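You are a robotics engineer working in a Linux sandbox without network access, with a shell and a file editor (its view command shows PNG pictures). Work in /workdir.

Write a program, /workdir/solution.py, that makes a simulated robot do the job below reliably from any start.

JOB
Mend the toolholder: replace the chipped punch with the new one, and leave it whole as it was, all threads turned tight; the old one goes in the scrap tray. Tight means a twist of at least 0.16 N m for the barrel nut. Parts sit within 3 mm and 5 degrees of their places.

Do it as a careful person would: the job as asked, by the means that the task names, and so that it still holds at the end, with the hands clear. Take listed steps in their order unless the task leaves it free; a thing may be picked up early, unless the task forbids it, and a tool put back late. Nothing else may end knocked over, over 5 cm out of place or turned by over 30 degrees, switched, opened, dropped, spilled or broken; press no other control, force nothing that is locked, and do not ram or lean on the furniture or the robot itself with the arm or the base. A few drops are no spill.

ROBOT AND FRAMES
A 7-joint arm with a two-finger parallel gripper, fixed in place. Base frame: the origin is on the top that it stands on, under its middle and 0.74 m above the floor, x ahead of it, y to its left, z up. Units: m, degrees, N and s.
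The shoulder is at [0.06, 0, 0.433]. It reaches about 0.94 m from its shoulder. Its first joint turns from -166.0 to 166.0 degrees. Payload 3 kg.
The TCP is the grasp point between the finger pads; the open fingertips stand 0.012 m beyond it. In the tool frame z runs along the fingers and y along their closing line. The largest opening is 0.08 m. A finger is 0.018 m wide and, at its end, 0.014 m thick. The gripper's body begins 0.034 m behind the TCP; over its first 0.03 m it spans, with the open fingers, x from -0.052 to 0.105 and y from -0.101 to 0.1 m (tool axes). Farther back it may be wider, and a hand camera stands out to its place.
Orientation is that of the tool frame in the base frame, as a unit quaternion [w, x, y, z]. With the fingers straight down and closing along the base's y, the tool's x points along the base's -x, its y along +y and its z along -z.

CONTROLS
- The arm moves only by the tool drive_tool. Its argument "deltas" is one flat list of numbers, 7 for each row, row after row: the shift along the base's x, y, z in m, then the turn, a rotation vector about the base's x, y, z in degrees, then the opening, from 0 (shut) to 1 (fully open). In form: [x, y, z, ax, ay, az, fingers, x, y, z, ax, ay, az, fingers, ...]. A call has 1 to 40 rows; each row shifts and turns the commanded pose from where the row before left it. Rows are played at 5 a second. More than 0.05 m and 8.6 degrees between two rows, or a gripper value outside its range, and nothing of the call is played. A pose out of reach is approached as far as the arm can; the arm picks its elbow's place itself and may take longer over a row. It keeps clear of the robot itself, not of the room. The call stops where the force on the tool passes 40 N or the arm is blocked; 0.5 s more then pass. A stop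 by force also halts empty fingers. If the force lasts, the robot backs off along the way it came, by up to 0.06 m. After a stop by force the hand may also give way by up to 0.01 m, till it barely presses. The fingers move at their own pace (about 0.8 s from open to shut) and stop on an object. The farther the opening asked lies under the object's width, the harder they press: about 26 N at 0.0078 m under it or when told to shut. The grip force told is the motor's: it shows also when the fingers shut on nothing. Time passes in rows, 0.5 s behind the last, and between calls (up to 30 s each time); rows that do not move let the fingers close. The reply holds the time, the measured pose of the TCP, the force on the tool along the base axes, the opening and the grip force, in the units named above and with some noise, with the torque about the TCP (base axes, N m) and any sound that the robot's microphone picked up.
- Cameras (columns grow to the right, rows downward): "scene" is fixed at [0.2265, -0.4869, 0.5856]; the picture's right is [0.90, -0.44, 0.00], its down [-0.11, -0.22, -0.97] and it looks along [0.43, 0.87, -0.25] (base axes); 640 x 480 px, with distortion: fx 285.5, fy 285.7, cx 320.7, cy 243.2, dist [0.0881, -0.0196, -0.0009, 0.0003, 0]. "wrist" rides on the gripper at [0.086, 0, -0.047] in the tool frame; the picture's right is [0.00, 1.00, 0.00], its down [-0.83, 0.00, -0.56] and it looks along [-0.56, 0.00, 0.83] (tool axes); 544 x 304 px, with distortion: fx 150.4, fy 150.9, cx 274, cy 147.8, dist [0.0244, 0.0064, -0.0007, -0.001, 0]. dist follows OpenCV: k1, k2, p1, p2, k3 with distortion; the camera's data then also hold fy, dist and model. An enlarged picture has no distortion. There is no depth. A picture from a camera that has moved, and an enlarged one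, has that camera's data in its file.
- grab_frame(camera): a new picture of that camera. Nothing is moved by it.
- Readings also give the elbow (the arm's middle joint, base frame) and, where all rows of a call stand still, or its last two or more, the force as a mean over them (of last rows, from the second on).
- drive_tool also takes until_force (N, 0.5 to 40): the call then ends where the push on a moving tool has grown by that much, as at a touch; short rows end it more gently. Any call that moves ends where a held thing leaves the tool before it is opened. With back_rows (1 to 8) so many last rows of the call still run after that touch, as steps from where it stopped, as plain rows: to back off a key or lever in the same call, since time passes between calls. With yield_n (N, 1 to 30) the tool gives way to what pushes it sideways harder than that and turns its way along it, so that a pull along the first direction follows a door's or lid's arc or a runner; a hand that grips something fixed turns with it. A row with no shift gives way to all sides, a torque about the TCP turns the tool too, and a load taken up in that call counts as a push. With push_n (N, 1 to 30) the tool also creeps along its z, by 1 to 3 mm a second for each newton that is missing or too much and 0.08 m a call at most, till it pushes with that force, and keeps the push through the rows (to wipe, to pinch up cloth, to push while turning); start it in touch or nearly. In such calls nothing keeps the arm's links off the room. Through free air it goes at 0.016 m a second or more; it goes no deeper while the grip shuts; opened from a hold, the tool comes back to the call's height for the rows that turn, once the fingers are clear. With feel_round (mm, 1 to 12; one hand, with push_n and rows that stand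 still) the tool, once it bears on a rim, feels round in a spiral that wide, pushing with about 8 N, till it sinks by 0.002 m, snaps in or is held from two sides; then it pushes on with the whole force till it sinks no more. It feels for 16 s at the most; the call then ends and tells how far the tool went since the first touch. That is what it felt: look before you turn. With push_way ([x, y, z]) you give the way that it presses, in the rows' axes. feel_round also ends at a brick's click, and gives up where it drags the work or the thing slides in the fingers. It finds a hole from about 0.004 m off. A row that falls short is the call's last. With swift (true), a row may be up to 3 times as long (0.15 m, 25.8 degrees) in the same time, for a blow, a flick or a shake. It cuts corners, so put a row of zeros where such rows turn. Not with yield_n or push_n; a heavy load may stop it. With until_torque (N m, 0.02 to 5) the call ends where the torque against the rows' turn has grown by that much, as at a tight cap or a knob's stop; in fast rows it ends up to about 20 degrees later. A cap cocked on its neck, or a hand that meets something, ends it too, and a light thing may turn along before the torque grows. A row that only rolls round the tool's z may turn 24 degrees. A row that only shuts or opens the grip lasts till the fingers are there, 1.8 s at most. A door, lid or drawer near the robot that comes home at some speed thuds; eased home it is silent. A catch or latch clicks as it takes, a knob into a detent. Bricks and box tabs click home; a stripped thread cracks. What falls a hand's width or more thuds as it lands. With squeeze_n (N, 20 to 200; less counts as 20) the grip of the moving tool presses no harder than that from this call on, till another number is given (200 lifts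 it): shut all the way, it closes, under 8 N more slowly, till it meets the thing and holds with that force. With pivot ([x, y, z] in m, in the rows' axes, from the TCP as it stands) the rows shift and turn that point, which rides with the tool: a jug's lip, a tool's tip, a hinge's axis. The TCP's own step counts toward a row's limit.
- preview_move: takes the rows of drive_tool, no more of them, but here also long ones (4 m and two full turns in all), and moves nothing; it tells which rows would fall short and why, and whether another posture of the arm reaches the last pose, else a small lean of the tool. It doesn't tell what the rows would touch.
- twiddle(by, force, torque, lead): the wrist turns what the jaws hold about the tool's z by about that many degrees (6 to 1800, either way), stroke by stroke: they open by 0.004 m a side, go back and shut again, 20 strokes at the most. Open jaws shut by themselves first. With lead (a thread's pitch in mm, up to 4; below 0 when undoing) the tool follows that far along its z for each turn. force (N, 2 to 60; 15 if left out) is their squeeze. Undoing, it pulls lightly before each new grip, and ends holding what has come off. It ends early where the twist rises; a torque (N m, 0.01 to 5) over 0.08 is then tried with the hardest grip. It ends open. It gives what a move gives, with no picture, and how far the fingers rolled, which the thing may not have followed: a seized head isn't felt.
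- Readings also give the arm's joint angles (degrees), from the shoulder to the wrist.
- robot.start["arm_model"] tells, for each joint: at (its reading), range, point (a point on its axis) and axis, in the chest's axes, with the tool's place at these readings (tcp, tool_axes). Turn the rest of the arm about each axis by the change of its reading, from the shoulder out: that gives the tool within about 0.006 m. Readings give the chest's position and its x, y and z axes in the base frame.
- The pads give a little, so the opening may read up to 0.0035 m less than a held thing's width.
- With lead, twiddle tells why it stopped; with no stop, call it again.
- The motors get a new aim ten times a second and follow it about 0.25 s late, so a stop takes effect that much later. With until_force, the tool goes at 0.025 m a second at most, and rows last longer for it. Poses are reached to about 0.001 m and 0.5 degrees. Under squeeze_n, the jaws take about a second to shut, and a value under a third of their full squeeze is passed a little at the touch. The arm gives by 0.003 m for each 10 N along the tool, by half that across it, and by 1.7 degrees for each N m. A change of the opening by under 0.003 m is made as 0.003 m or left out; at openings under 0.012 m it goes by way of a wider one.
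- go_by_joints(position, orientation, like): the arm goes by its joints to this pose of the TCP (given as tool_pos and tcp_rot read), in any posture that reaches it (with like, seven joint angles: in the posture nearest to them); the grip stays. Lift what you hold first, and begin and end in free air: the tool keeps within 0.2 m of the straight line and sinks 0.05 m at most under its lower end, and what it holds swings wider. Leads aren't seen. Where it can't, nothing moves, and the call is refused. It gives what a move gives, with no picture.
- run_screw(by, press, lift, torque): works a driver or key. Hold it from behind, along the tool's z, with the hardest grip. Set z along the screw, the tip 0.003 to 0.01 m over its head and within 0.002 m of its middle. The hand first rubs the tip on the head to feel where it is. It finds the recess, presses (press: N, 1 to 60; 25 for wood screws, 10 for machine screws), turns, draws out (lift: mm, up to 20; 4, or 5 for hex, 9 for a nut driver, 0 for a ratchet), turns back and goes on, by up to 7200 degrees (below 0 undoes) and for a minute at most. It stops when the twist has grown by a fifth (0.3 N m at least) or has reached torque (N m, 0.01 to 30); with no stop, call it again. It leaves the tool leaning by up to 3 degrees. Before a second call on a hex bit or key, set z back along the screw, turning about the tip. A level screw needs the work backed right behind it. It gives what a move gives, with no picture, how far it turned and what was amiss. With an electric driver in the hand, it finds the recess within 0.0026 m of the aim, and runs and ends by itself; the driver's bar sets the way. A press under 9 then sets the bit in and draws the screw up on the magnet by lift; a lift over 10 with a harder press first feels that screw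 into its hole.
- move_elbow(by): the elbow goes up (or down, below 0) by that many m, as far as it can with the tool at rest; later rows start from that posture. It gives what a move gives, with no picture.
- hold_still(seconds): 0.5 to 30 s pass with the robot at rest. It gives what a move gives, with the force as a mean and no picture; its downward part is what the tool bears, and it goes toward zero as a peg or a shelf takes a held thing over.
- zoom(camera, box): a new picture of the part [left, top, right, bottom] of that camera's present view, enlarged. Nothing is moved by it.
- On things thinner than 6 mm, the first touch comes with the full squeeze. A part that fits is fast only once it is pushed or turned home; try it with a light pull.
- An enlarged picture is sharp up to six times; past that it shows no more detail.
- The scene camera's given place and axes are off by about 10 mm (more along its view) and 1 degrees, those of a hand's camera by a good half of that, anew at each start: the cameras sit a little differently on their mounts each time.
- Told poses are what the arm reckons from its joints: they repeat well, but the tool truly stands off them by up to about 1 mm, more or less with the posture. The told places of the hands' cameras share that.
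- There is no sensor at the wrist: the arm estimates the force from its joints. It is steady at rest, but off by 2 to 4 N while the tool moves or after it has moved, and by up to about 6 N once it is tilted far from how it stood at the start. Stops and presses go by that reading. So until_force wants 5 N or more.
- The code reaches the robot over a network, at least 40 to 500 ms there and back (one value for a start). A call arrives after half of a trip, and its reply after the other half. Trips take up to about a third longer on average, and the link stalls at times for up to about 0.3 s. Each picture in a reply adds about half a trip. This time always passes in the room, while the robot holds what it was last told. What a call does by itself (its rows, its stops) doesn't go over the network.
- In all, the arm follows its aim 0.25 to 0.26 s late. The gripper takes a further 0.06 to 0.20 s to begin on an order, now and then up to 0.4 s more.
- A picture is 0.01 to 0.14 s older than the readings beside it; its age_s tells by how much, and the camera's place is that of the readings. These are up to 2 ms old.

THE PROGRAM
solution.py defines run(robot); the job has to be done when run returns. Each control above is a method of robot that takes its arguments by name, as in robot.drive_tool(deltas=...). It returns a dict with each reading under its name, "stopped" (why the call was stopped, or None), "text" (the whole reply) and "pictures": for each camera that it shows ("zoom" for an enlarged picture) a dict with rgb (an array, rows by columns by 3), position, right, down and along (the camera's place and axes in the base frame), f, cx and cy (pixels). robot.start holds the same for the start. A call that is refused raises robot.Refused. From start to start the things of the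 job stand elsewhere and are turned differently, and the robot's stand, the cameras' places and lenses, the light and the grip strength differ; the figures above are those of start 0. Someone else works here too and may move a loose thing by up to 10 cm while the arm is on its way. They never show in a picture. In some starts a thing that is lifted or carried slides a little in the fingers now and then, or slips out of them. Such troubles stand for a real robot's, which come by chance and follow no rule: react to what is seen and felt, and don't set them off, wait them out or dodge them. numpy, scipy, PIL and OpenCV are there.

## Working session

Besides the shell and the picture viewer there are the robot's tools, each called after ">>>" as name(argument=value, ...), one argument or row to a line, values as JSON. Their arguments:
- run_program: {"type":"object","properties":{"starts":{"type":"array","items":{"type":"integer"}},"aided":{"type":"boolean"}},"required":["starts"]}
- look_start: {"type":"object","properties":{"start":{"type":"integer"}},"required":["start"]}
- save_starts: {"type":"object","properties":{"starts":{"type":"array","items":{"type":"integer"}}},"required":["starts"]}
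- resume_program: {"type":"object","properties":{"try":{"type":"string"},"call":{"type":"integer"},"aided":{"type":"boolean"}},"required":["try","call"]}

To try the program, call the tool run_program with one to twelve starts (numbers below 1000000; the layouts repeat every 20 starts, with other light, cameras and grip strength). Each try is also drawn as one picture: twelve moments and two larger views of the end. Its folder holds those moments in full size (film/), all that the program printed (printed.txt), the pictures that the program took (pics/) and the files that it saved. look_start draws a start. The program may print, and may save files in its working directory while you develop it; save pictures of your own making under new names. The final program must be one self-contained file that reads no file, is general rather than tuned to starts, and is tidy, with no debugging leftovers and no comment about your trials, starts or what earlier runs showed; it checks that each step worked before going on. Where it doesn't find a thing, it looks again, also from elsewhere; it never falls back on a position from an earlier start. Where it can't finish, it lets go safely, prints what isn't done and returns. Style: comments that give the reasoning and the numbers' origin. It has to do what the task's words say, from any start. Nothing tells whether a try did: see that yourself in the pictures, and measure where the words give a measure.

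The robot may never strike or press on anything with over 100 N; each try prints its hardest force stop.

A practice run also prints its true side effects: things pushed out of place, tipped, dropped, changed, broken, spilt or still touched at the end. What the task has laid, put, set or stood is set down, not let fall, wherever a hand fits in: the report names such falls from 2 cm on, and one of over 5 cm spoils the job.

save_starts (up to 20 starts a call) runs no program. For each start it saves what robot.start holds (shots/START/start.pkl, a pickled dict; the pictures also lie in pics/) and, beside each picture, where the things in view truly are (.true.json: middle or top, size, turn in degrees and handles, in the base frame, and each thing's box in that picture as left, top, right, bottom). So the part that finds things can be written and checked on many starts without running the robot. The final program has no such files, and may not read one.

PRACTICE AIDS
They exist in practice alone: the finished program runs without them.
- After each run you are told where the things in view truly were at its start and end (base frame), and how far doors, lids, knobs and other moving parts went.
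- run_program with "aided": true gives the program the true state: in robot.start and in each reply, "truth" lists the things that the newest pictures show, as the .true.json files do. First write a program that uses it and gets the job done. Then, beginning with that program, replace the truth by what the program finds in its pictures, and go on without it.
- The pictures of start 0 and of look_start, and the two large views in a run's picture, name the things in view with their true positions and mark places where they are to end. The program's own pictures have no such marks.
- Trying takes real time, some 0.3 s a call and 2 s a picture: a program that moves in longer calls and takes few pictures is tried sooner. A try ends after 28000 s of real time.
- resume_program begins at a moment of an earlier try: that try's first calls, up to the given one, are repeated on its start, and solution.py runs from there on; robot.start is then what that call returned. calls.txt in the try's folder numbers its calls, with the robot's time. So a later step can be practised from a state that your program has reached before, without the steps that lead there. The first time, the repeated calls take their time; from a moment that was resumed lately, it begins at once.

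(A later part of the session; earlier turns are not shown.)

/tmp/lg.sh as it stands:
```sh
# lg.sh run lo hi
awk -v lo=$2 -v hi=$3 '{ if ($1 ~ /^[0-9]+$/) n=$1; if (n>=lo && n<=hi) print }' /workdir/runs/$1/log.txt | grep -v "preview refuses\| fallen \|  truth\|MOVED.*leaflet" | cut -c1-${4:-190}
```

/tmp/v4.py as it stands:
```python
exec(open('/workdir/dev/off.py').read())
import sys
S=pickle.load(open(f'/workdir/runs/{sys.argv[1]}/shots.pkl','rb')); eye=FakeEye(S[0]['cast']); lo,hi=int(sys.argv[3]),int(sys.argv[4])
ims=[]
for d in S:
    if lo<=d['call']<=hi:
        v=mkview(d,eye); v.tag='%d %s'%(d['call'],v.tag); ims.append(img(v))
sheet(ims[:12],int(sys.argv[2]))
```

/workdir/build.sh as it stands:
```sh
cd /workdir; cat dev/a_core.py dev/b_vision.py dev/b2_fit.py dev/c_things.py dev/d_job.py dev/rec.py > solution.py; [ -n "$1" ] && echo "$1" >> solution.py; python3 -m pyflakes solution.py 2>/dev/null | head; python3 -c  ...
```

>>> run_program(
  starts=[112,216,240,224,219,138],
  aided=true,
)

```text
start 112: the program ran to its end; ended at 69 s after 42 calls; force stops 0; side effects: none; picture: runs/036_start112/film.png
truly, at the start (base frame, m): new punch middle [0.398, 0.629, 0.05], turned 68.0 degrees; barrel nut middle [0.219, 0.552, 0.06], turned 45.0 degrees; unit scrap top [0.136, 0.602, 0.004], turned -123.0 degrees; punch plate middle [-0.127, 0.255, 0.011], turned 45.0 degrees; screw shank middle [-0.226, 0.29, 0.024], turned 45.0 degrees; guide bush middle [-0.067, 0.194, 0.012], turned 45.0 degrees; die shoe middle [-0.255, 0.078, 0.013], turned 45.0 degrees; leaflet middle [-0.469, 0.292, 0.133], turned 45.0 degrees; scrap tray middle [0.136, 0.602, 0.014], turned -123.0 degrees
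truly, at the end (base frame, m): new punch middle [0.398, 0.629, 0.05], turned 68.0 degrees; stripper nose middle [0.219, 0.552, 0.088], turned 45.0 degrees; barrel nut middle [0.219, 0.552, 0.06], turned 45.0 degrees; chipped punch middle [0.219, 0.552, 0.071], turned 45.0 degrees; unit scrap top [0.136, 0.602, 0.004], turned -123.0 degrees; scrap tray middle [0.136, 0.602, 0.014], turned -123.0 degrees; leaflet middle [0.053, 0.775, 0.133], turned 45.0 degrees; punch block middle [0.407, 0.651, 0.011], turned 68.0 degrees
0 U ; Not done (too many mishaps). Left to do: park the barrel nut, park the stripper nose, park the stripper spring, park the punch collar, scrap the chipped punch, fit the new punch, fit the punch collar, fit the stripper spring, fit the stripper nose, fit the barrel nut.

start 216: the program ran to its end; ended at 83 s after 42 calls; force stops 0; side effects: none; picture: runs/036_start216/film.png
truly, at the start (base frame, m): new punch middle [0.196, 0.73, 0.05], turned 38.0 degrees; stripper nose middle [0.184, 0.587, 0.088], turned 45.0 degrees; barrel nut middle [0.184, 0.587, 0.06], turned 45.0 degrees; chipped punch middle [0.184, 0.587, 0.071], turned 45.0 degrees; unit scrap top [0.385, 0.651, 0.004], turned 78.0 degrees; screw shank middle [-0.262, 0.325, 0.024], turned 45.0 degrees; punch plate middle [-0.163, 0.29, 0.011], turned 45.0 degrees; leaflet middle [-0.043, 0.727, 0.133], turned 43.0 degrees; leaflet middle [-0.505, 0.328, 0.133], turned 45.0 degrees; guide bush middle [-0.103, 0.23, 0.012], turned 45.0 degrees; guide bush middle [-0.149, 0.184, 0.012], turned 45.0 degrees
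truly, at the end (base frame, m): new punch middle [0.196, 0.73, 0.05], turned 38.0 degrees; stripper nose middle [0.184, 0.587, 0.088], turned 45.0 degrees; barrel nut middle [0.184, 0.587, 0.06], turned 45.0 degrees; chipped punch middle [0.184, 0.587, 0.071], turned 45.0 degrees; unit scrap top [0.385, 0.651, 0.004], turned 78.0 degrees; punch block middle [0.215, 0.744, 0.011], turned 38.0 degrees; leaflet middle [-0.043, 0.727, 0.133], turned 43.0 degrees; scrap tray middle [0.385, 0.651, 0.014], turned 78.0 degrees
0 U ; Not done (too many mishaps). Left to do: park the barrel nut, park the stripper nose, park the stripper spring, park the punch collar, scrap the chipped punch, fit the new punch, fit the punch collar, fit the stripper spring, fit the stripper nose, fit the barrel nut.

start 240: the program ran to its end; ended at 68 s after 42 calls; force stops 0; side effects: none; picture: runs/036_start240/film.png
truly, at the start (base frame, m): new punch middle [0.196, 0.582, 0.05], turned 56.0 degrees; stripper nose middle [0.148, 0.481, 0.088], turned 45.0 degrees; barrel nut middle [0.148, 0.481, 0.06], turned 45.0 degrees; chipped punch middle [0.148, 0.481, 0.071], turned 45.0 degrees; unit scrap top [0.294, 0.514, 0.004], turned 35.0 degrees; screw shank middle [-0.297, 0.219, 0.024], turned 45.0 degrees; punch plate middle [-0.198, 0.184, 0.011], turned 45.0 degrees; leaflet middle [0.035, 0.758, 0.133], turned 45.0 degrees
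truly, at the end (base frame, m): new punch middle [0.196, 0.582, 0.05], turned 56.0 degrees; stripper nose middle [0.148, 0.481, 0.088], turned 45.0 degrees; barrel nut middle [0.148, 0.481, 0.06], turned 45.0 degrees; chipped punch middle [0.148, 0.481, 0.071], turned 45.0 degrees; unit scrap top [0.294, 0.514, 0.004], turned 35.0 degrees; punch block middle [0.21, 0.602, 0.011], turned 56.0 degrees; scrap tray middle [0.294, 0.514, 0.014], turned 35.0 degrees; leaflet middle [0.035, 0.758, 0.133], turned 45.0 degrees
0 U ; Not done (too many mishaps). Left to do: park the barrel nut, park the stripper nose, park the stripper spring, park the punch collar, scrap the chipped punch, fit the new punch, fit the punch collar, fit the stripper spring, fit the stripper nose, fit the barrel nut.

start 224: the program ran to its end; ended at 80 s after 38 calls; force stops 0; side effects: none; picture: runs/036_start224/film.png
truly, at the start (base frame, m): new punch middle [0.332, 0.66, 0.05], turned 18.0 degrees; stripper nose middle [0.184, 0.516, 0.088], turned 45.0 degrees; barrel nut middle [0.184, 0.516, 0.06], turned 45.0 degrees; chipped punch middle [0.184, 0.516, 0.071], turned 45.0 degrees; unit scrap top [0.323, 0.46, 0.004], turned -99.0 degrees; screw shank middle [-0.262, 0.255, 0.024], turned 45.0 degrees; punch plate middle [-0.163, 0.219, 0.011], turned 45.0 degrees; leaflet middle [-0.505, 0.257, 0.133], turned 45.0 degrees; die shoe middle [-0.29, 0.042, 0.013], turned 45.0 degrees
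truly, at the end (base frame, m): new punch middle [0.332, 0.66, 0.05], turned 18.0 degrees; stripper nose middle [0.184, 0.516, 0.088], turned 45.0 degrees; barrel nut middle [0.184, 0.516, 0.06], turned 45.0 degrees; chipped punch middle [0.184, 0.516, 0.071], turned 45.0 degrees; unit scrap top [0.323, 0.46, 0.004], turned -99.0 degrees; scrap tray middle [0.323, 0.46, 0.014], turned -99.0 degrees; leaflet middle [0.063, 0.755, 0.133], turned 51.0 degrees; punch block middle [0.355, 0.667, 0.011], turned 18.0 degrees
0 U ; Not done (too many mishaps). Left to do: park the barrel nut, park the stripper nose, park the stripper spring, park the punch collar, scrap the chipped punch, fit the new punch, fit the punch collar, fit the stripper spring, fit the stripper nose, fit the barrel nut.

start 219: the program ran to its end; ended at 71 s after 38 calls; force stops 0; side effects: none; picture: runs/036_start219/film.png
truly, at the start (base frame, m): new punch middle [0.285, 0.754, 0.05], turned 41.0 degrees; stripper nose middle [0.184, 0.587, 0.088], turned 45.0 degrees; barrel nut middle [0.184, 0.587, 0.06], turned 45.0 degrees; unit scrap top [0.342, 0.614, 0.004], turned 57.0 degrees; screw shank middle [-0.262, 0.325, 0.024], turned 45.0 degrees; punch plate middle [-0.163, 0.29, 0.011], turned 45.0 degrees; guide bush middle [-0.103, 0.23, 0.012], turned 45.0 degrees; guide bush middle [-0.149, 0.184, 0.012], turned 45.0 degrees; leaflet middle [-0.505, 0.328, 0.133], turned 45.0 degrees; die shoe middle [-0.29, 0.113, 0.013], turned 45.0 degrees
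truly, at the end (base frame, m): new punch middle [0.285, 0.754, 0.05], turned 41.0 degrees; stripper nose middle [0.184, 0.587, 0.088], turned 45.0 degrees; barrel nut middle [0.184, 0.587, 0.06], turned 45.0 degrees; chipped punch middle [0.184, 0.587, 0.071], turned 45.0 degrees; unit scrap top [0.342, 0.614, 0.004], turned 57.0 degrees; leaflet middle [0.098, 0.81, 0.133], turned 37.0 degrees; scrap tray middle [0.342, 0.614, 0.014], turned 57.0 degrees; punch block middle [0.303, 0.77, 0.011], turned 41.0 degrees
0 U ; Not done (too many mishaps). Left to do: park the barrel nut, park the stripper nose, park the stripper spring, park the punch collar, scrap the chipped punch, fit the new punch, fit the punch collar, fit the stripper spring, fit the stripper nose, fit the barrel nut.

start 138: the program ran to its end; ended at 66 s after 38 calls; force stops 0; side effects: none; picture: runs/036_start138/film.png
truly, at the start (base frame, m): new punch middle [0.276, 0.752, 0.05], turned 61.0 degrees; stripper nose middle [0.184, 0.587, 0.088], turned 45.0 degrees; barrel nut middle [0.184, 0.587, 0.06], turned 45.0 degrees; chipped punch middle [0.184, 0.587, 0.071], turned 45.0 degrees; unit scrap top [0.276, 0.565, 0.004], turned 43.0 degrees; leaflet middle [-0.051, 0.728, 0.133], turned 43.0 degrees; punch plate middle [-0.163, 0.29, 0.011], turned 45.0 degrees; screw shank middle [-0.262, 0.325, 0.024], turned 45.0 degrees; guide bush middle [-0.103, 0.23, 0.012], turned 45.0 degrees; scrap tray middle [0.276, 0.565, 0.014], turned 43.0 degrees
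truly, at the end (base frame, m): new punch middle [0.276, 0.752, 0.05], turned 61.0 degrees; stripper nose middle [0.184, 0.587, 0.088], turned 45.0 degrees; barrel nut middle [0.184, 0.587, 0.06], turned 45.0 degrees; chipped punch middle [0.184, 0.587, 0.071], turned 45.0 degrees; unit scrap top [0.276, 0.565, 0.004], turned 43.0 degrees; scrap tray middle [0.276, 0.565, 0.014], turned 43.0 degrees; leaflet middle [-0.051, 0.728, 0.133], turned 43.0 degrees; punch block middle [0.288, 0.773, 0.011], turned 61.0 degrees
0 U ; Not done (too many mishaps). Left to do: park the barrel nut, park the stripper nose, park the stripper spring, park the punch collar, scrap the chipped punch, fit the new punch, fit the punch collar, fit the stripper spring, fit the stripper nose, fit the barrel nut.
```

```bash
cd /workdir; for s in 112 216 224 219 138; do grep "by joints\|UNWIND\|refuses" runs/036_start$s/log.txt | cut -c1-150; echo; done; sh build.sh
```

```text
  0   0.0 UNWIND [ 45.2 -48.9  78.1 158.4  62.4  56.3  70.8]
  2   2.0 by joints refused [ 77.3864  -7.4038   7.4115 128.7879   1.1253  58.5595 -45.8472]
  3   4.4 by joints [ 88.8 -39.6  74.8 126.1  40.4  71.3  84.1] None
  4   8.4 by joints [90.3 -0.8 68.2 15.3 45.7 60.5 83.7] None
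  5  12.2 by joints [ 51.5   0.   32.8  15.    1.7  60.1 -46.3] None
  6  16.3 by joints [ 73.   -7.4  11.6 128.7   1.8  58.8 -46.6] None

  0   0.0 UNWIND [  6.1 -54.4 106.9 114.2  60.9  62.9  84.4]
  2   2.1 by joints refused [ 77.3881  -7.4321   7.4011 128.83     1.1137  58.533  -45.8495]
  3   5.6 by joints [ 85.8 -65.7  72.6 123.5  60.3  89.9  78.5] None
  4   9.7 by joints [86.6 -0.6 68.  15.2 64.2 60.5 78.3] None
  5  13.7 by joints [ 48.9  -0.5  34.3  15.8   2.8  59.7 -46.1] None
  6  17.9 by joints [ 72.5  -7.7  12.1 129.    2.   58.3 -46.5] None

  0   0.0 UNWIND [  23.3   59.3   96.7  145.6  -66.5   68.6 -193.7]
  2   7.0 by joints [ 74.3  -7.4  10.4 128.7   1.5  58.6 -46.1] None

  0   0.0 UNWIND [  30.9   56.8   96.1  136.1  -61.9   70.6 -196.1]
  2   6.5 by joints [ 70.8  -7.7  13.7 129.    2.4  58.3 -46.8] None

  0   0.0 UNWIND [128.8  17.7 -25.1 123.4  11.4  41.   96. ]
  2   6.4 by joints [ 75.7  -7.7   9.  129.1   1.4  58.2 -45.9] None
```

>>> run_program(
  starts=[300,301,302,303,304,305,306,307,308,309,310,311],
  aided=true,
)

```text
start 300: the program ran to its end; ended at 602 s after 387 calls; force stops 0; side effects: none; picture: runs/037_start300/film.png
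truly, at the start (base frame, m): new punch middle [0.196, 0.582, 0.05], turned 56.0 degrees; stripper nose middle [0.148, 0.481, 0.088], turned 45.0 degrees; barrel nut middle [0.148, 0.481, 0.06], turned 45.0 degrees; chipped punch middle [0.148, 0.481, 0.071], turned 45.0 degrees; unit scrap top [0.294, 0.514, 0.004], turned 35.0 degrees; screw shank middle [-0.297, 0.219, 0.024], turned 45.0 degrees; leaflet middle [0.035, 0.758, 0.133], turned 45.0 degrees; punch plate middle [-0.198, 0.184, 0.011], turned 45.0 degrees
truly, at the end (base frame, m): new punch middle [0.149, 0.481, 0.071], turned 85.0 degrees; stripper nose middle [0.149, 0.481, 0.088], turned 46.0 degrees; barrel nut middle [0.148, 0.481, 0.06], turned 176.0 degrees; chipped punch middle [0.29, 0.504, 0.011], turned 133.0 degrees; unit scrap top [0.294, 0.514, 0.004], turned 35.0 degrees; punch block middle [0.21, 0.602, 0.011], turned 56.0 degrees; scrap tray middle [0.294, 0.514, 0.014], turned 35.0 degrees; leaflet middle [0.035, 0.758, 0.133], turned 45.0 degrees
0 U ; 206 T the stripper spring is not where it was; 213 U ; 259 T a part slipped out of the fingers; Done: punch replaced, barrel nut tightened with about 0.27 N m.

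start 301: the program ran to its end; ended at 590 s after 379 calls; force stops 0; side effects: none; picture: runs/037_start301/film.png
truly, at the start (base frame, m): new punch middle [0.303, 0.801, 0.05], turned 35.0 degrees; stripper nose middle [0.219, 0.622, 0.088], turned 45.0 degrees; barrel nut middle [0.219, 0.622, 0.06], turned 45.0 degrees; chipped punch middle [0.219, 0.622, 0.071], turned 45.0 degrees; unit scrap top [0.382, 0.66, 0.004], turned 109.0 degrees; screw shank middle [-0.226, 0.361, 0.024], turned 45.0 degrees; punch plate middle [-0.127, 0.325, 0.011], turned 45.0 degrees; guide bush middle [-0.067, 0.265, 0.012], turned 45.0 degrees; guide bush middle [-0.113, 0.219, 0.012], turned 45.0 degrees; leaflet middle [-0.469, 0.363, 0.133], turned 45.0 degrees; die shoe middle [-0.255, 0.148, 0.013], turned 45.0 degrees
truly, at the end (base frame, m): new punch middle [0.219, 0.622, 0.071], turned 163.0 degrees; stripper nose middle [0.22, 0.622, 0.088], turned 55.0 degrees; barrel nut middle [0.219, 0.622, 0.06], turned 126.0 degrees; chipped punch middle [0.382, 0.658, 0.011], turned -172.0 degrees; unit scrap top [0.383, 0.66, 0.004], turned 109.0 degrees; scrap tray middle [0.383, 0.66, 0.014], turned 109.0 degrees; leaflet middle [0.111, 0.875, 0.133], turned 56.0 degrees; punch block middle [0.323, 0.815, 0.011], turned 35.0 degrees
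0 U ; 212 T the new punch does not go on; Done: punch replaced, barrel nut tightened with about 0.48 N m.

start 302: the program ran to its end; ended at 1327 s after 858 calls; force stops 0; side effects: none; picture: runs/037_start302/film.png
truly, at the start (base frame, m): new punch middle [0.294, 0.747, 0.05], turned 47.0 degrees; stripper nose middle [0.184, 0.587, 0.088], turned 45.0 degrees; barrel nut middle [0.184, 0.587, 0.06], turned 45.0 degrees; chipped punch middle [0.184, 0.587, 0.071], turned 45.0 degrees; unit scrap top [0.378, 0.601, 0.004], turned 33.0 degrees; leaflet middle [0.041, 0.789, 0.133], turned 39.0 degrees; guide bush middle [-0.103, 0.23, 0.012], turned 45.0 degrees; scrap tray middle [0.378, 0.601, 0.014], turned 33.0 degrees
truly, at the end (base frame, m): 
0 U ; 70 T a part slipped out of the fingers; 125 U ; 163 T a part slipped out of the fingers; 362 T the barrel nut does not go on; 419 T the barrel nut does not go on; 476 T the barrel nut does not go on; 533 T the barrel nut does not go on; Not done (too many mishaps). Left to do: fit the barrel nut.

start 303: the program ran to its end; ended at 594 s after 324 calls; force stops 0; side effects: none; picture: runs/037_start303/film.png
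truly, at the start (base frame, m): new punch middle [0.265, 0.743, 0.05], turned 64.0 degrees; stripper nose middle [0.184, 0.587, 0.088], turned 45.0 degrees; barrel nut middle [0.184, 0.587, 0.06], turned 45.0 degrees; chipped punch middle [0.184, 0.587, 0.071], turned 45.0 degrees; unit scrap top [0.401, 0.597, 0.004], turned 83.0 degrees; leaflet middle [-0.057, 0.656, 0.133], turned 50.0 degrees; scrap tray middle [0.401, 0.597, 0.014], turned 83.0 degrees
truly, at the end (base frame, m): new punch middle [0.184, 0.587, 0.071], turned 64.0 degrees; stripper nose middle [0.184, 0.587, 0.087], turned -26.0 degrees; barrel nut middle [0.184, 0.587, 0.06], turned 80.0 degrees; chipped punch middle [0.4, 0.596, 0.011], turned 173.0 degrees; unit scrap top [0.401, 0.597, 0.004], turned 83.0 degrees; leaflet middle [-0.057, 0.656, 0.133], turned 50.0 degrees; punch block middle [0.276, 0.765, 0.011], turned 64.0 degrees; scrap tray middle [0.401, 0.597, 0.014], turned 83.0 degrees
0 U ; 195 T the stripper spring is not where it was; Done: punch replaced, barrel nut tightened with about 0.28 N m.

start 304: the program ran to its end; ended at 839 s after 361 calls; force stops 0; side effects: none; picture: runs/037_start304/film.png
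truly, at the start (base frame, m): new punch middle [0.332, 0.66, 0.05], turned 18.0 degrees; barrel nut middle [0.184, 0.516, 0.06], turned 45.0 degrees; unit scrap top [0.323, 0.46, 0.004], turned -99.0 degrees; scrap tray middle [0.323, 0.46, 0.014], turned -99.0 degrees
truly, at the end (base frame, m): new punch middle [0.184, 0.516, 0.071], turned 19.0 degrees; punch collar middle [0.184, 0.516, 0.046], turned -84.0 degrees; stripper spring middle [0.184, 0.516, 0.065], turned -134.0 degrees; stripper nose middle [0.287, 0.593, 0.011], turned 172.0 degrees; barrel nut middle [-0.055, 0.486, 0.029], turned -125.0 degrees; chipped punch middle [0.318, 0.457, 0.011], turned -155.0 degrees; unit scrap top [0.323, 0.46, 0.004], turned -99.0 degrees; punch block middle [0.355, 0.667, 0.011], turned 18.0 degrees; scrap tray middle [0.323, 0.46, 0.014], turned -99.0 degrees; leaflet middle [0.063, 0.755, 0.133], turned 51.0 degrees
0 U ; 77 T something is in the way on the mat; 77 U ; 228 T the stripper nose is not where it was; 274 T the stripper nose has to be gripped anew; 281 T something is in the way on the mat; 287 T something is in the way on the mat; 293 T something is in the way on the mat; Not done (too many mishaps). Left to do: fit the stripper nose, fit the barrel nut.

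start 305: the program ran to its end; ended at 477 s after 280 calls; force stops 0; side effects: none; picture: runs/037_start305/film.png
truly, at the start (base frame, m): new punch middle [0.364, 0.806, 0.05], turned 45.0 degrees; stripper nose middle [0.255, 0.658, 0.088], turned 45.0 degrees; barrel nut middle [0.255, 0.658, 0.06], turned 45.0 degrees; chipped punch middle [0.255, 0.658, 0.071], turned 45.0 degrees
truly, at the end (base frame, m): new punch middle [0.254, 0.658, 0.071], turned 165.0 degrees; stripper nose middle [0.255, 0.658, 0.088], turned 64.0 degrees; barrel nut middle [0.255, 0.658, 0.06], turned -133.0 degrees; chipped punch middle [0.225, 0.758, 0.011], turned 120.0 degrees; unit scrap top [0.22, 0.76, 0.004], turned 28.0 degrees; scrap tray middle [0.22, 0.76, 0.014], turned 28.0 degrees; punch block middle [0.381, 0.823, 0.011], turned 45.0 degrees; leaflet middle [0.103, 0.915, 0.133], turned 48.0 degrees
0 U ; Done: punch replaced, barrel nut tightened with about 0.41 N m.

start 306: the program ran to its end; ended at 1323 s after 739 calls; force stops 0; side effects: none; picture: runs/037_start306/film.png
truly, at the start (base frame, m): new punch middle [0.327, 0.659, 0.05], turned 58.0 degrees; stripper nose middle [0.29, 0.552, 0.088], turned 45.0 degrees; barrel nut middle [0.29, 0.552, 0.06], turned 45.0 degrees; unit scrap top [0.451, 0.483, 0.004], turned 44.0 degrees; screw shank middle [-0.156, 0.29, 0.024], turned 45.0 degrees; punch plate middle [-0.057, 0.255, 0.011], turned 45.0 degrees; leaflet middle [-0.399, 0.292, 0.133], turned 45.0 degrees; guide bush middle [0.003, 0.194, 0.012], turned 45.0 degrees
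truly, at the end (base frame, m): new punch middle [0.29, 0.552, 0.071], turned 57.0 degrees; punch collar middle [0.29, 0.552, 0.046], turned 46.0 degrees; stripper spring middle [0.29, 0.552, 0.065], turned -65.0 degrees; stripper nose middle [0.29, 0.552, 0.088], turned 90.0 degrees; barrel nut middle [0.011, 0.552, 0.029], turned -111.0 degrees; chipped punch middle [0.444, 0.481, 0.011], turned 152.0 degrees; unit scrap top [0.451, 0.483, 0.004], turned 44.0 degrees; leaflet middle [0.213, 0.819, 0.133], turned 42.0 degrees; screw shank middle [-0.156, 0.29, 0.024], turned 45.0 degrees; punch plate middle [-0.057, 0.255, 0.011], turned 45.0 degrees; punch block middle [0.34, 0.679, 0.011], turned 58.0 degrees; guide bush middle [0.003, 0.194, 0.012], turned 45.0 degrees
0 U ; 70 T a part slipped out of the fingers; 108 T something is in the hand's way; 145 U ; 307 T the stripper nose is not where it was; 408 T the barrel nut does not go on; 465 T the barrel nut does not go on; 522 T the barrel nut does not go on; Not done (too many mishaps). Left to do: fit the barrel nut.

start 307: the program ran to its end; ended at 477 s after 276 calls; force stops 0; side effects: none; picture: runs/037_start307/film.png
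truly, at the start (base frame, m): new punch middle [0.303, 0.559, 0.05], turned 35.0 degrees; stripper nose middle [0.184, 0.516, 0.088], turned 45.0 degrees; barrel nut middle [0.184, 0.516, 0.06], turned 45.0 degrees; chipped punch middle [0.184, 0.516, 0.071], turned 45.0 degrees; unit scrap top [0.127, 0.616, 0.004], turned 10.0 degrees; scrap tray middle [0.127, 0.616, 0.014], turned 10.0 degrees; punch block middle [0.323, 0.573, 0.011], turned 35.0 degrees; leaflet middle [-0.02, 0.734, 0.133], turned 45.0 degrees
truly, at the end (base frame, m): new punch middle [0.184, 0.516, 0.071], turned -115.0 degrees; stripper nose middle [0.184, 0.516, 0.088], turned 45.0 degrees; barrel nut middle [0.184, 0.516, 0.06], turned 144.0 degrees; chipped punch middle [0.133, 0.613, 0.011], turned 97.0 degrees; unit scrap top [0.127, 0.616, 0.004], turned 10.0 degrees; scrap tray middle [0.127, 0.616, 0.014], turned 10.0 degrees; punch block middle [0.323, 0.573, 0.011], turned 35.0 degrees; leaflet middle [-0.02, 0.734, 0.133], turned 45.0 degrees
0 U ; Done: punch replaced, barrel nut tightened with about 0.36 N m.

start 308: the program ran to its end; ended at 510 s after 302 calls; force stops 0; side effects: none; picture: runs/037_start308/film.png
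truly, at the start (base frame, m): new punch middle [0.316, 0.786, 0.05], turned 44.0 degrees; stripper nose middle [0.219, 0.622, 0.088], turned 45.0 degrees; barrel nut middle [0.219, 0.622, 0.06], turned 45.0 degrees; chipped punch middle [0.219, 0.622, 0.071], turned 45.0 degrees; unit scrap top [0.396, 0.704, 0.004], turned 41.0 degrees; guide bush middle [-0.067, 0.265, 0.012], turned 45.0 degrees; punch plate middle [-0.127, 0.325, 0.011], turned 45.0 degrees
truly, at the end (base frame, m): new punch middle [0.219, 0.622, 0.071], turned 123.0 degrees; stripper nose middle [0.219, 0.622, 0.087], turned 65.0 degrees; barrel nut middle [0.219, 0.622, 0.06], turned 134.0 degrees; chipped punch middle [0.398, 0.703, 0.011], turned 0.0 degrees; unit scrap top [0.396, 0.704, 0.004], turned 41.0 degrees; leaflet middle [0.096, 0.839, 0.133], turned 58.0 degrees; scrap tray middle [0.396, 0.704, 0.014], turned 41.0 degrees; punch block middle [0.334, 0.802, 0.011], turned 44.0 degrees
0 U ; 124 T a part slipped out of the fingers; Done: punch replaced, barrel nut tightened with about 0.56 N m.

start 309: the program ran to its end; ended at 472 s after 282 calls; force stops 0; side effects: none; picture: runs/037_start309/film.png
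truly, at the start (base frame, m): new punch middle [0.305, 0.7, 0.05], turned 40.0 degrees; barrel nut middle [0.219, 0.622, 0.06], turned 45.0 degrees; unit scrap top [0.195, 0.794, 0.004], turned -135.0 degrees
truly, at the end (base frame, m): new punch middle [0.219, 0.622, 0.071], turned 40.0 degrees; stripper nose middle [0.219, 0.622, 0.087], turned -105.0 degrees; barrel nut middle [0.219, 0.622, 0.06], turned -175.0 degrees; chipped punch middle [0.197, 0.792, 0.011], turned 21.0 degrees; unit scrap top [0.195, 0.794, 0.004], turned -135.0 degrees; punch block middle [0.323, 0.716, 0.011], turned 40.0 degrees; scrap tray middle [0.195, 0.794, 0.014], turned -135.0 degrees; leaflet middle [0.012, 0.855, 0.133], turned 45.0 degrees
0 U ; Done: punch replaced, barrel nut tightened with about 0.31 N m.

start 310: the program ran to its end; ended at 442 s after 280 calls; force stops 0; side effects: none; picture: runs/037_start310/film.png
truly, at the start (base frame, m): new punch middle [0.722, 0.333, 0.05], turned -19.0 degrees; stripper nose middle [0.545, 0.285, 0.088], turned 0.0 degrees; barrel nut middle [0.545, 0.285, 0.06], turned 0.0 degrees; unit scrap top [0.579, 0.392, 0.004], turned 38.0 degrees; punch plate middle [0.09, 0.32, 0.011], turned 0.0 degrees; guide bush middle [0.09, 0.235, 0.012], turned 0.0 degrees
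truly, at the end (base frame, m): new punch middle [0.545, 0.285, 0.071], turned 81.0 degrees; stripper nose middle [0.545, 0.285, 0.088], turned 50.0 degrees; barrel nut middle [0.545, 0.285, 0.06], turned 156.0 degrees; chipped punch middle [0.577, 0.387, 0.011], turned 127.0 degrees; unit scrap top [0.579, 0.392, 0.004], turned 38.0 degrees; scrap tray middle [0.579, 0.392, 0.014], turned 38.0 degrees; punch block middle [0.744, 0.325, 0.011], turned -19.0 degrees; leaflet middle [0.537, 0.596, 0.133], turned 1.0 degrees
0 U ; Done: punch replaced, barrel nut tightened with about 0.34 N m.

start 311: the program ran to its end; ended at 898 s after 495 calls; force stops 0; side effects: none; picture: runs/037_start311/film.png
truly, at the start (base frame, m): new punch middle [0.259, 0.642, 0.05], turned 42.0 degrees; stripper nose middle [0.184, 0.516, 0.088], turned 45.0 degrees; barrel nut middle [0.184, 0.516, 0.06], turned 45.0 degrees; chipped punch middle [0.184, 0.516, 0.071], turned 45.0 degrees; unit scrap top [0.341, 0.504, 0.004], turned 31.0 degrees; scrap tray middle [0.341, 0.504, 0.014], turned 31.0 degrees
truly, at the end (base frame, m): new punch middle [0.184, 0.516, 0.071], turned 92.0 degrees; stripper nose middle [0.184, 0.517, 0.087], turned 74.0 degrees; barrel nut middle [0.184, 0.516, 0.06], turned -106.0 degrees; chipped punch middle [0.341, 0.494, 0.011], turned 125.0 degrees; unit scrap top [0.341, 0.504, 0.004], turned 31.0 degrees; leaflet middle [0.049, 0.676, 0.133], turned 41.0 degrees; scrap tray middle [0.341, 0.504, 0.014], turned 31.0 degrees; punch block middle [0.276, 0.658, 0.011], turned 42.0 degrees
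0 U ; 216 T the stripper nose is not where it was; 223 U ; 276 U ; 341 U ; Done: punch replaced, barrel nut tightened with about 0.33 N m.
```

```bash
cd /workdir; sh /tmp/lg.sh 037_start302 40 175 170 | grep -v "^ *[0-9]* *[0-9.]* unscrew" | head -90
```

```text
 40  68.1 gripped barrel nut 0.0419 27.9 [0.0142 0.1434 0.2   ] None
      STOP 70 stopped in row 10: the held thing left the tool; the commanded pose is now the measured one 0.0 [0.1821, 0.5866, 0.1674]
 70 123.7 TROUBLE a part slipped out of the fingers
 74 126.4 fitted barrel nut [-0.2458 -0.2956 -0.4954] like 0.18
 77 131.9 fitted barrel nut [-0.0293  0.2351  0.4296] like 0.20
 80 135.7 fitted barrel nut [-0.2775  0.1067 -2.2529] like 0.28
 89 146.7 searching barrel nut [0.1823, 0.5867, 0.0]
 95 168.5 examined barrel nut [0.178  0.5908 0.1016] [ 0.1122 -0.0931 -0.9893] 0.8613
 98 171.6 sight new punch [0.2921 0.747  0.0098] moved [-1.7515 -0.902  -0.2362] like 0.78
 98 171.6 plan grip barrel nut (0.02492, 170.0, 48, 0.058, 0.033) 1
103 181.5 gripped barrel nut 0.0422 27 [-2.3567  1.2419  3.3109] None
105 183.2 held barrel nut foot [ 20.6828   0.189  -20.2696] lean -139.4 change [-0.0735 -0.6314  0.6488 -0.0922] like 0.70 gap 0.0416
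105 183.2 plan barrel nut (-0.0009325745183994122, 270.0, -22.0)
109 193.2 held barrel nut foot [ 20.6899   0.1123 -20.1822] lean -139.4 change [ 0.0071 -0.0767  0.0874 -0.0115] like 0.80 gap 0.0416
112 199.4 touch barrel nut [-0.0735 -0.4159  0.0649] stopped in row 8: the force on the tool changed by [ 0.3 -0.1 -1.5]
115 202.5 sight barrel nut [-0.0273  0.5391  0.0212] moved [-0.2884  3.7411  0.2397] like 0.84
115 202.5 plan grip barrel nut (0.006242911148383271, 89.77327635683383, -22, 0.058, 0.033) 1
120 213.9 sight barrel nut [-0.0274  0.5396  0.021 ] moved [-0.1163  0.5167  0.0181] like 0.65
123 219.6 gripped barrel nut 0.0416 27.9 [ 0.1368  0.1855 -0.4   ] None
125 221.2 held barrel nut foot [-31.1584   0.2502  12.2953] lean 67.97 change [-0.5847  0.1146  0.374  -0.0276] like 0.59 gap 0.0416
125 221.2 plan barrel nut (0.017648701311176684, 0.0, 62.979275828843555)
125 221.2 UNWIND [116.5  46.9 -18.  135.4 -17.8 -23.2  34.4]
127 227.9 by joints [ 75.8  -7.3   8.9 128.6   1.4  58.8 -45.8] None
131 236.2 held barrel nut foot [-33.727    0.1121  12.9705] lean 67.83 change [-2.5686 -0.1381  0.6751 -0.1399] like 0.61 gap 0.0416
134 243.0 touch barrel nut [-1.1106  0.7555 -0.6566] stopped in row 9: the force on the tool changed by [ 1.5 -1.7  0.9]
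137 246.0 sight barrel nut [-0.0284  0.5077 -0.0002] moved [-1.2801  0.8551 -0.2362] like 0.75
137 246.0 plan grip stripper nose (0.02499940395423498, 0.0, 0, 0.036000000000000004, 0.0185) 1
142 255.2 gripped stripper nose 0.0195 28.2 [-0.0858  0.1434 -0.4   ] None
144 257.3 held stripper nose foot [-1.471   0.2127 18.8452] lean 0.07093 change [-1.3861  0.3566  0.7452  0.0709] like 0.75 gap 0.0195
144 257.3 plan stripper nose (0.018731820577582596, 119.99999999999999, 0.07093189957312075)
148 266.3 held stripper nose foot [-1.5505  0.3023 18.8556] lean 0.2039 change [-0.0796  0.0896  0.0104  0.1329] like 0.76 gap 0.0195
151 272.4 touch stripper nose [ 0.3107  0.6769 -0.261 ] stopped in row 7: the force on the tool changed by [0.4 0.2 2.7]
154 274.9 sight stripper nose [ 0.1038  0.6167 -0.0004] moved [ 0.9095 -0.1178 -0.3834] like 0.84
154 274.9 plan grip stripper spring (0.02489997952555782, 130.0, 45, 0.042, 0.019) 1
159 284.9 gripped stripper spring 0.0254 27.9 [-0.1858  0.6434  0.7   ] None
161 287.5 held stripper spring foot [-13.737    0.1869  14.2138] lean 45.12 change [-0.2318 -0.0853 -0.1482  0.1249] like 0.83 gap 0.0254
161 287.5 plan stripper spring (0.014353231698947816, 220.00000000000003, 45.124890637933824)
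      STOP 163 stopped in row 17: the held thing left the tool; the commanded pose is now the measured one 0.0 [0.1234, 0.5165, 0.1362]
163 292.5 TROUBLE a part slipped out of the fingers
173 305.1 searching stripper spring [0.1239, 0.5166, 0.0]
```

```bash
cd /workdir; sh /tmp/lg.sh 037_start302 290 375 170 | head -50; grep -A1 "barrel nut" runs/037_start302/log.txt | grep truth | awk '{$1=$1};1' | uniq | head -20
```

```text
290 492.0 held stripper spring foot [-13.6539   0.1678  13.642 ] lean 45.42 change [ 0.0028  0.0138 -0.0353  0.1023] like 0.79 gap 0.0254
293 500.4 touch stripper spring [-0.675   0.4012 -0.3006] stopped in row 9: the force on the tool changed by [-0.3  1.5  4.8]
298 506.4 fitted stripper spring [-0.3987  0.5328 -0.0467] like 0.69
298 506.4 plan grip stripper nose (0.016671191004914446, 120.0, 0, 0.036000000000000004, 0.0185) 1
302 514.9 sight stripper nose [ 0.1036  0.6167 -0.0003] moved [-0.2653  0.19   -0.2972] like 0.83
305 519.9 gripped stripper nose 0.0195 27.7 [ 0.0211 -0.0293  0.1   ] None
307 521.5 held stripper nose foot [-0.6478  0.2681 18.743 ] lean 0.2333 change [-0.6114  0.2649  0.1431  0.2333] like 0.77 gap 0.0195
307 521.5 plan stripper nose (0.025, 119.99999999999999, 0.23326603019920633)
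310 525.4 held stripper nose foot [-0.8091  0.2974 18.831 ] lean 0.3438 change [-0.1613  0.0292  0.088   0.1105] like 0.74 gap 0.0195
313 532.3 touch stripper nose [-0.4914  0.9976 -0.1355] stopped in row 7: the force on the tool changed by [-0.9  1.4  1.2]
318 536.8 fitted stripper nose [-0.4454  0.3498 -0.2538] like 0.76
318 536.8 plan grip barrel nut (0.02358, 270.0, 0, 0.058, 0.05) 1
321 545.5 sight barrel nut [-0.0287  0.5069  0.0001] moved [ 0.3379 -0.608   0.1016] like 0.73
324 550.7 gripped barrel nut 0.0419 27.5 [0.4601 0.2594 0.    ] None
326 552.4 held barrel nut foot [ 0.2507  0.0943 49.237 ] lean -0.1321 change [ 0.5101  0.5544 -0.7628 -0.1321] like 0.68 gap 0.0419
326 552.4 plan barrel nut (0.0246, 230.0, -0.13211962810166067)
329 557.2 held barrel nut foot [ 0.0564  0.1055 49.4338] lean -0.26 change [-0.1944  0.0112  0.1967 -0.1278] like 0.62 gap 0.0419
331 562.0 touch barrel nut [-0.1129  0.0469 45.1665] stopped in row 13: the force on the tool changed b [-0.9 -1.9  0.5]
332 564.0 plan barrel nut (0.024999508926452533, 230.0, -0.2599639076945871)
335 565.7 held barrel nut foot [-0.1255  0.1133 49.4356] lean -0.155 change [-0.1819  0.0078  0.0018  0.105 ] like 0.64 gap 0.0419
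337 570.5 touch barrel nut [ 0.3344  0.172  45.065 ] stopped in row 13: the force on the tool changed b [-0.9 -0.4 -0.7]
338 572.5 plan barrel nut (0.024999452205501836, 230.0, -0.15495359671612674)
341 574.2 held barrel nut foot [-0.2085  0.1015 49.3434] lean -0.06839 change [-0.0829 -0.0118 -0.0921  0.0866] like 0.64 gap 0.0419
343 578.2 touch barrel nut [-0.0799  0.2733 60.4568] stopped in row 9: the force on the tool changed by [-1.7  0.8 -0.8]
344 579.8 plan barrel nut (0.024999452205501836, 230.0, -0.06839010340530723)
347 581.8 held barrel nut foot [-0.3468  0.0972 49.3426] lean 0.04651 change [-0.1383 -0.0044 -0.0008  0.1149] like 0.63 gap 0.0419
349 585.6 touch barrel nut [-0.1085  0.646  61.1571] stopped in row 9: the force on the tool changed by [-0.4  1.1 -2.4]
350 587.3 plan barrel nut (0.024995423214104886, 230.0, 0.046509675068552456)
353 589.1 held barrel nut foot [-0.3692  0.0967 49.32  ] lean 0.08969 change [-0.0225 -0.0005 -0.0226  0.0432] like 0.64 gap 0.0419
355 593.9 touch barrel nut [ 0.0006 -0.3424 44.9795] stopped in row 14: the force on the tool changed b [-0.5  1.2 -0.8]
356 596.0 plan barrel nut (0.024999453984787232, 230.0, 0.08968786006427888)
359 597.7 held barrel nut foot [-0.5652  0.1158 49.2107] lean 0.2656 change [-0.196   0.0191 -0.1093  0.1759] like 0.63 gap 0.0419
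361 602.6 touch barrel nut [ 0.7862  0.7108 44.8872] stopped in row 14: the force on the tool changed b [-1.1 -0.3 -0.4]
362 604.7 TROUBLE the barrel nut does not go on
362 604.7 plan barrel nut (0.024456323218284864, 270.0, 0.2655929363263523)
366 611.0 held barrel nut foot [-0.7079  0.1001 49.1207] lean 0.5097 change [-0.1426 -0.0156 -0.0899  0.2441] like 0.68 gap 0.0419
369 617.1 touch barrel nut [-0.1856  0.2725  0.1749] stopped in row 7: the force on the tool changed by [-0.1  0.5  0.9]
372 619.5 sight barrel nut [-0.0272  0.5073  0.0001] moved [-0.1173  0.4787  0.0561] like 0.72
375 623.0 fitted stripper nose [ 0.0324 -0.513  -0.1495] like 0.76
375 623.0 plan grip barrel nut (0.02458, 270.0, 0, 0.058, 0.05) 1
truth barrel nut [0.182, 0.588, 0.074] tilt 9 yaw -133.0
truth new punch [0.294, 0.747, 0.05] tilt 0 yaw 47.0
truth barrel nut [0.187, 0.586, 0.091] tilt 8 yaw -134.0
truth barrel nut [-0.026, 0.508, 0.063] tilt 63 yaw -17.0
truth barrel nut [-0.027, 0.511, 0.021] tilt 90 yaw 0.0
truth barrel nut [-0.026, 0.511, 0.052] tilt 90 yaw 0.0
truth barrel nut [-0.028, 0.507, 0.06] tilt 178 yaw -56.0
truth barrel nut [-0.028, 0.508, 0.029] tilt 180 yaw -56.0
truth stripper nose [0.105, 0.617, 0.011] tilt 0 yaw 167.0
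truth barrel nut [-0.028, 0.508, 0.029] tilt 180 yaw -56.0
truth barrel nut [-0.028, 0.508, 0.059] tilt 180 yaw -56.0
truth barrel nut [0.184, 0.587, 0.15] tilt 180 yaw -96.0
truth barrel nut [0.184, 0.588, 0.149] tilt 180 yaw -96.0
truth barrel nut [0.185, 0.587, 0.149] tilt 180 yaw -96.0
truth barrel nut [0.183, 0.586, 0.15] tilt 180 yaw -96.0
truth barrel nut [0.184, 0.589, 0.15] tilt 180 yaw -96.0
truth barrel nut [0.184, 0.585, 0.15] tilt 179 yaw -96.0
truth barrel nut [-0.026, 0.508, 0.06] tilt 180 yaw -55.0
truth barrel nut [-0.026, 0.508, 0.029] tilt 180 yaw -56.0
truth stripper nose [0.184, 0.587, 0.087] tilt 0 yaw 167.0
```

```bash
cd /workdir; sh /tmp/lg.sh 037_start306 60 150 170 | grep -v "^ *[0-9]* *[0-9.]* unscrew" | head -40; grep "truth barrel" runs/037_start306/log.txt | awk '{$1=$1};1' | uniq | head -10;  python3 /tmp/v4.py 037_start302 4 70 137
```

```text
      STOP 70 stopped in row 11: the held thing left the tool; the commanded pose is now the measured one 0.0122 [0.2894, 0.5517, 0.1725]
 70 136.0 TROUBLE a part slipped out of the fingers
 74 138.6 fitted barrel nut [ 0.145   0.2212 -0.2542] like 0.19
 77 144.6 fitted barrel nut [-0.0269  0.0733 -1.9197] like 0.31
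 80 148.9 fitted barrel nut [-0.5676 -0.1338  0.4548] like 0.30
 89 161.6 searching barrel nut [0.2893, 0.552, 0.0]
 95 183.5 examined barrel nut [0.2916 0.5457 0.101 ] [-0.0473  0.1504 -0.9875] 0.7889
 98 186.9 sight new punch [0.3267 0.6591 0.0096] moved [ 0.5839 -1.5411 -0.3619] like 0.78
 98 186.9 plan grip barrel nut (0.02478, 170.0, 48, 0.058, 0.033) 1
103 197.9 gripped barrel nut 0.0418 30.2 [-1.2531  0.7706  1.8898] None
105 199.7 held barrel nut foot [ 26.6042  -0.447  -17.3231] lean -127.8 change [ 1.0146 -0.9939  0.6177  0.0157] like 0.76 gap 0.0418
105 199.7 parking barrel nut [0.1801 0.3316 0.    ] (0.019037990937504363, 180.00000000000003, 0)
105 199.7 plan barrel nut (0.0010438589754765241, 80.0, -22.0)
108 216.9 TROUBLE something is in the hand's way
108 216.9 parking barrel nut [0.0101 0.5516 0.    ] (0.0217295231232041, 200.0, 0)
108 216.9 plan barrel nut (0.0016755384034326422, 270.0, -22.0)
113 243.7 held barrel nut foot [ 26.629   -0.4069 -17.319 ] lean -127.8 change [ 0.0248  0.0401  0.0041 -0.0335] like 0.84 gap 0.0418
116 250.3 touch barrel nut [-0.1032 -0.2948  2.0248] stopped in row 6: the force on the tool changed by [-0.2  0.4 -2.6]
119 253.6 sight barrel nut [0.0102 0.5815 0.0207] moved [ 0.0832  1.3201 -0.2587] like 0.82
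122 261.0 fitted stripper nose [-0.0734 -0.3945 -0.6726] like 0.74
125 264.4 sight new punch [0.327  0.6588 0.0097] moved [ 0.3383 -0.3491 -0.3119] like 0.77
125 264.4 plan grip barrel nut (0.013628574345487492, 99.92435140554959, -22, 0.058, 0.033) 1
129 271.6 sight barrel nut [0.0112 0.5822 0.0207] moved [ 0.9965  0.688  -0.2667] like 0.59
132 278.2 gripped barrel nut 0.0418 29.9 [-0.2701  0.0427 -0.3   ] None
134 280.1 held barrel nut foot [-29.8397  -0.4223  12.4677] lean 67.82 change [ 0.7857 -0.164   0.4176 -0.1833] like 0.63 gap 0.0418
134 280.1 plan barrel nut (0.01410620286912128, -50.000000000000014, 62.86251304532162)
139 295.6 held barrel nut foot [-29.6609  -0.4345  12.2703] lean 67.78 change [ 0.1788 -0.0122 -0.1974 -0.0325] like 0.70 gap 0.0418
142 302.6 touch barrel nut [ 0.6779 -0.156   0.0955] stopped in row 8: the force on the tool changed by [-1.9 -1.9 -1.3]
145 306.0 sight barrel nut [0.013  0.5505 0.0002] moved [ 2.9336 -1.1476  0.1723] like 0.64
145 306.0 plan grip stripper nose (0.024698918875276164, -20.0, 0, 0.036000000000000004, 0.0185) 1
145 306.0 UNWIND [ 17.9  90.6  52.8 133.  -18.5 -24.6  93.5]
147 314.4 by joints [ 74.5  -7.6  10.1 128.9   1.5  58.4 -46.3] None
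truth barrel nut [0.29, 0.55, 0.074] tilt 9 yaw -133.0
truth barrel nut [0.295, 0.549, 0.095] tilt 1 yaw -129.0
truth barrel nut [0.01, 0.553, 0.059] tilt 71 yaw -10.0
truth barrel nut [0.011, 0.554, 0.021] tilt 90 yaw 0.0
truth barrel nut [0.011, 0.553, 0.051] tilt 90 yaw 10.0
truth barrel nut [0.011, 0.552, 0.062] tilt 175 yaw -110.0
truth barrel nut [0.013, 0.55, 0.029] tilt 180 yaw -110.0
truth barrel nut [0.013, 0.55, 0.058] tilt 180 yaw -110.0
truth barrel nut [0.29, 0.551, 0.149] tilt 180 yaw -160.0
truth barrel nut [0.29, 0.552, 0.15] tilt 180 yaw -160.0
```

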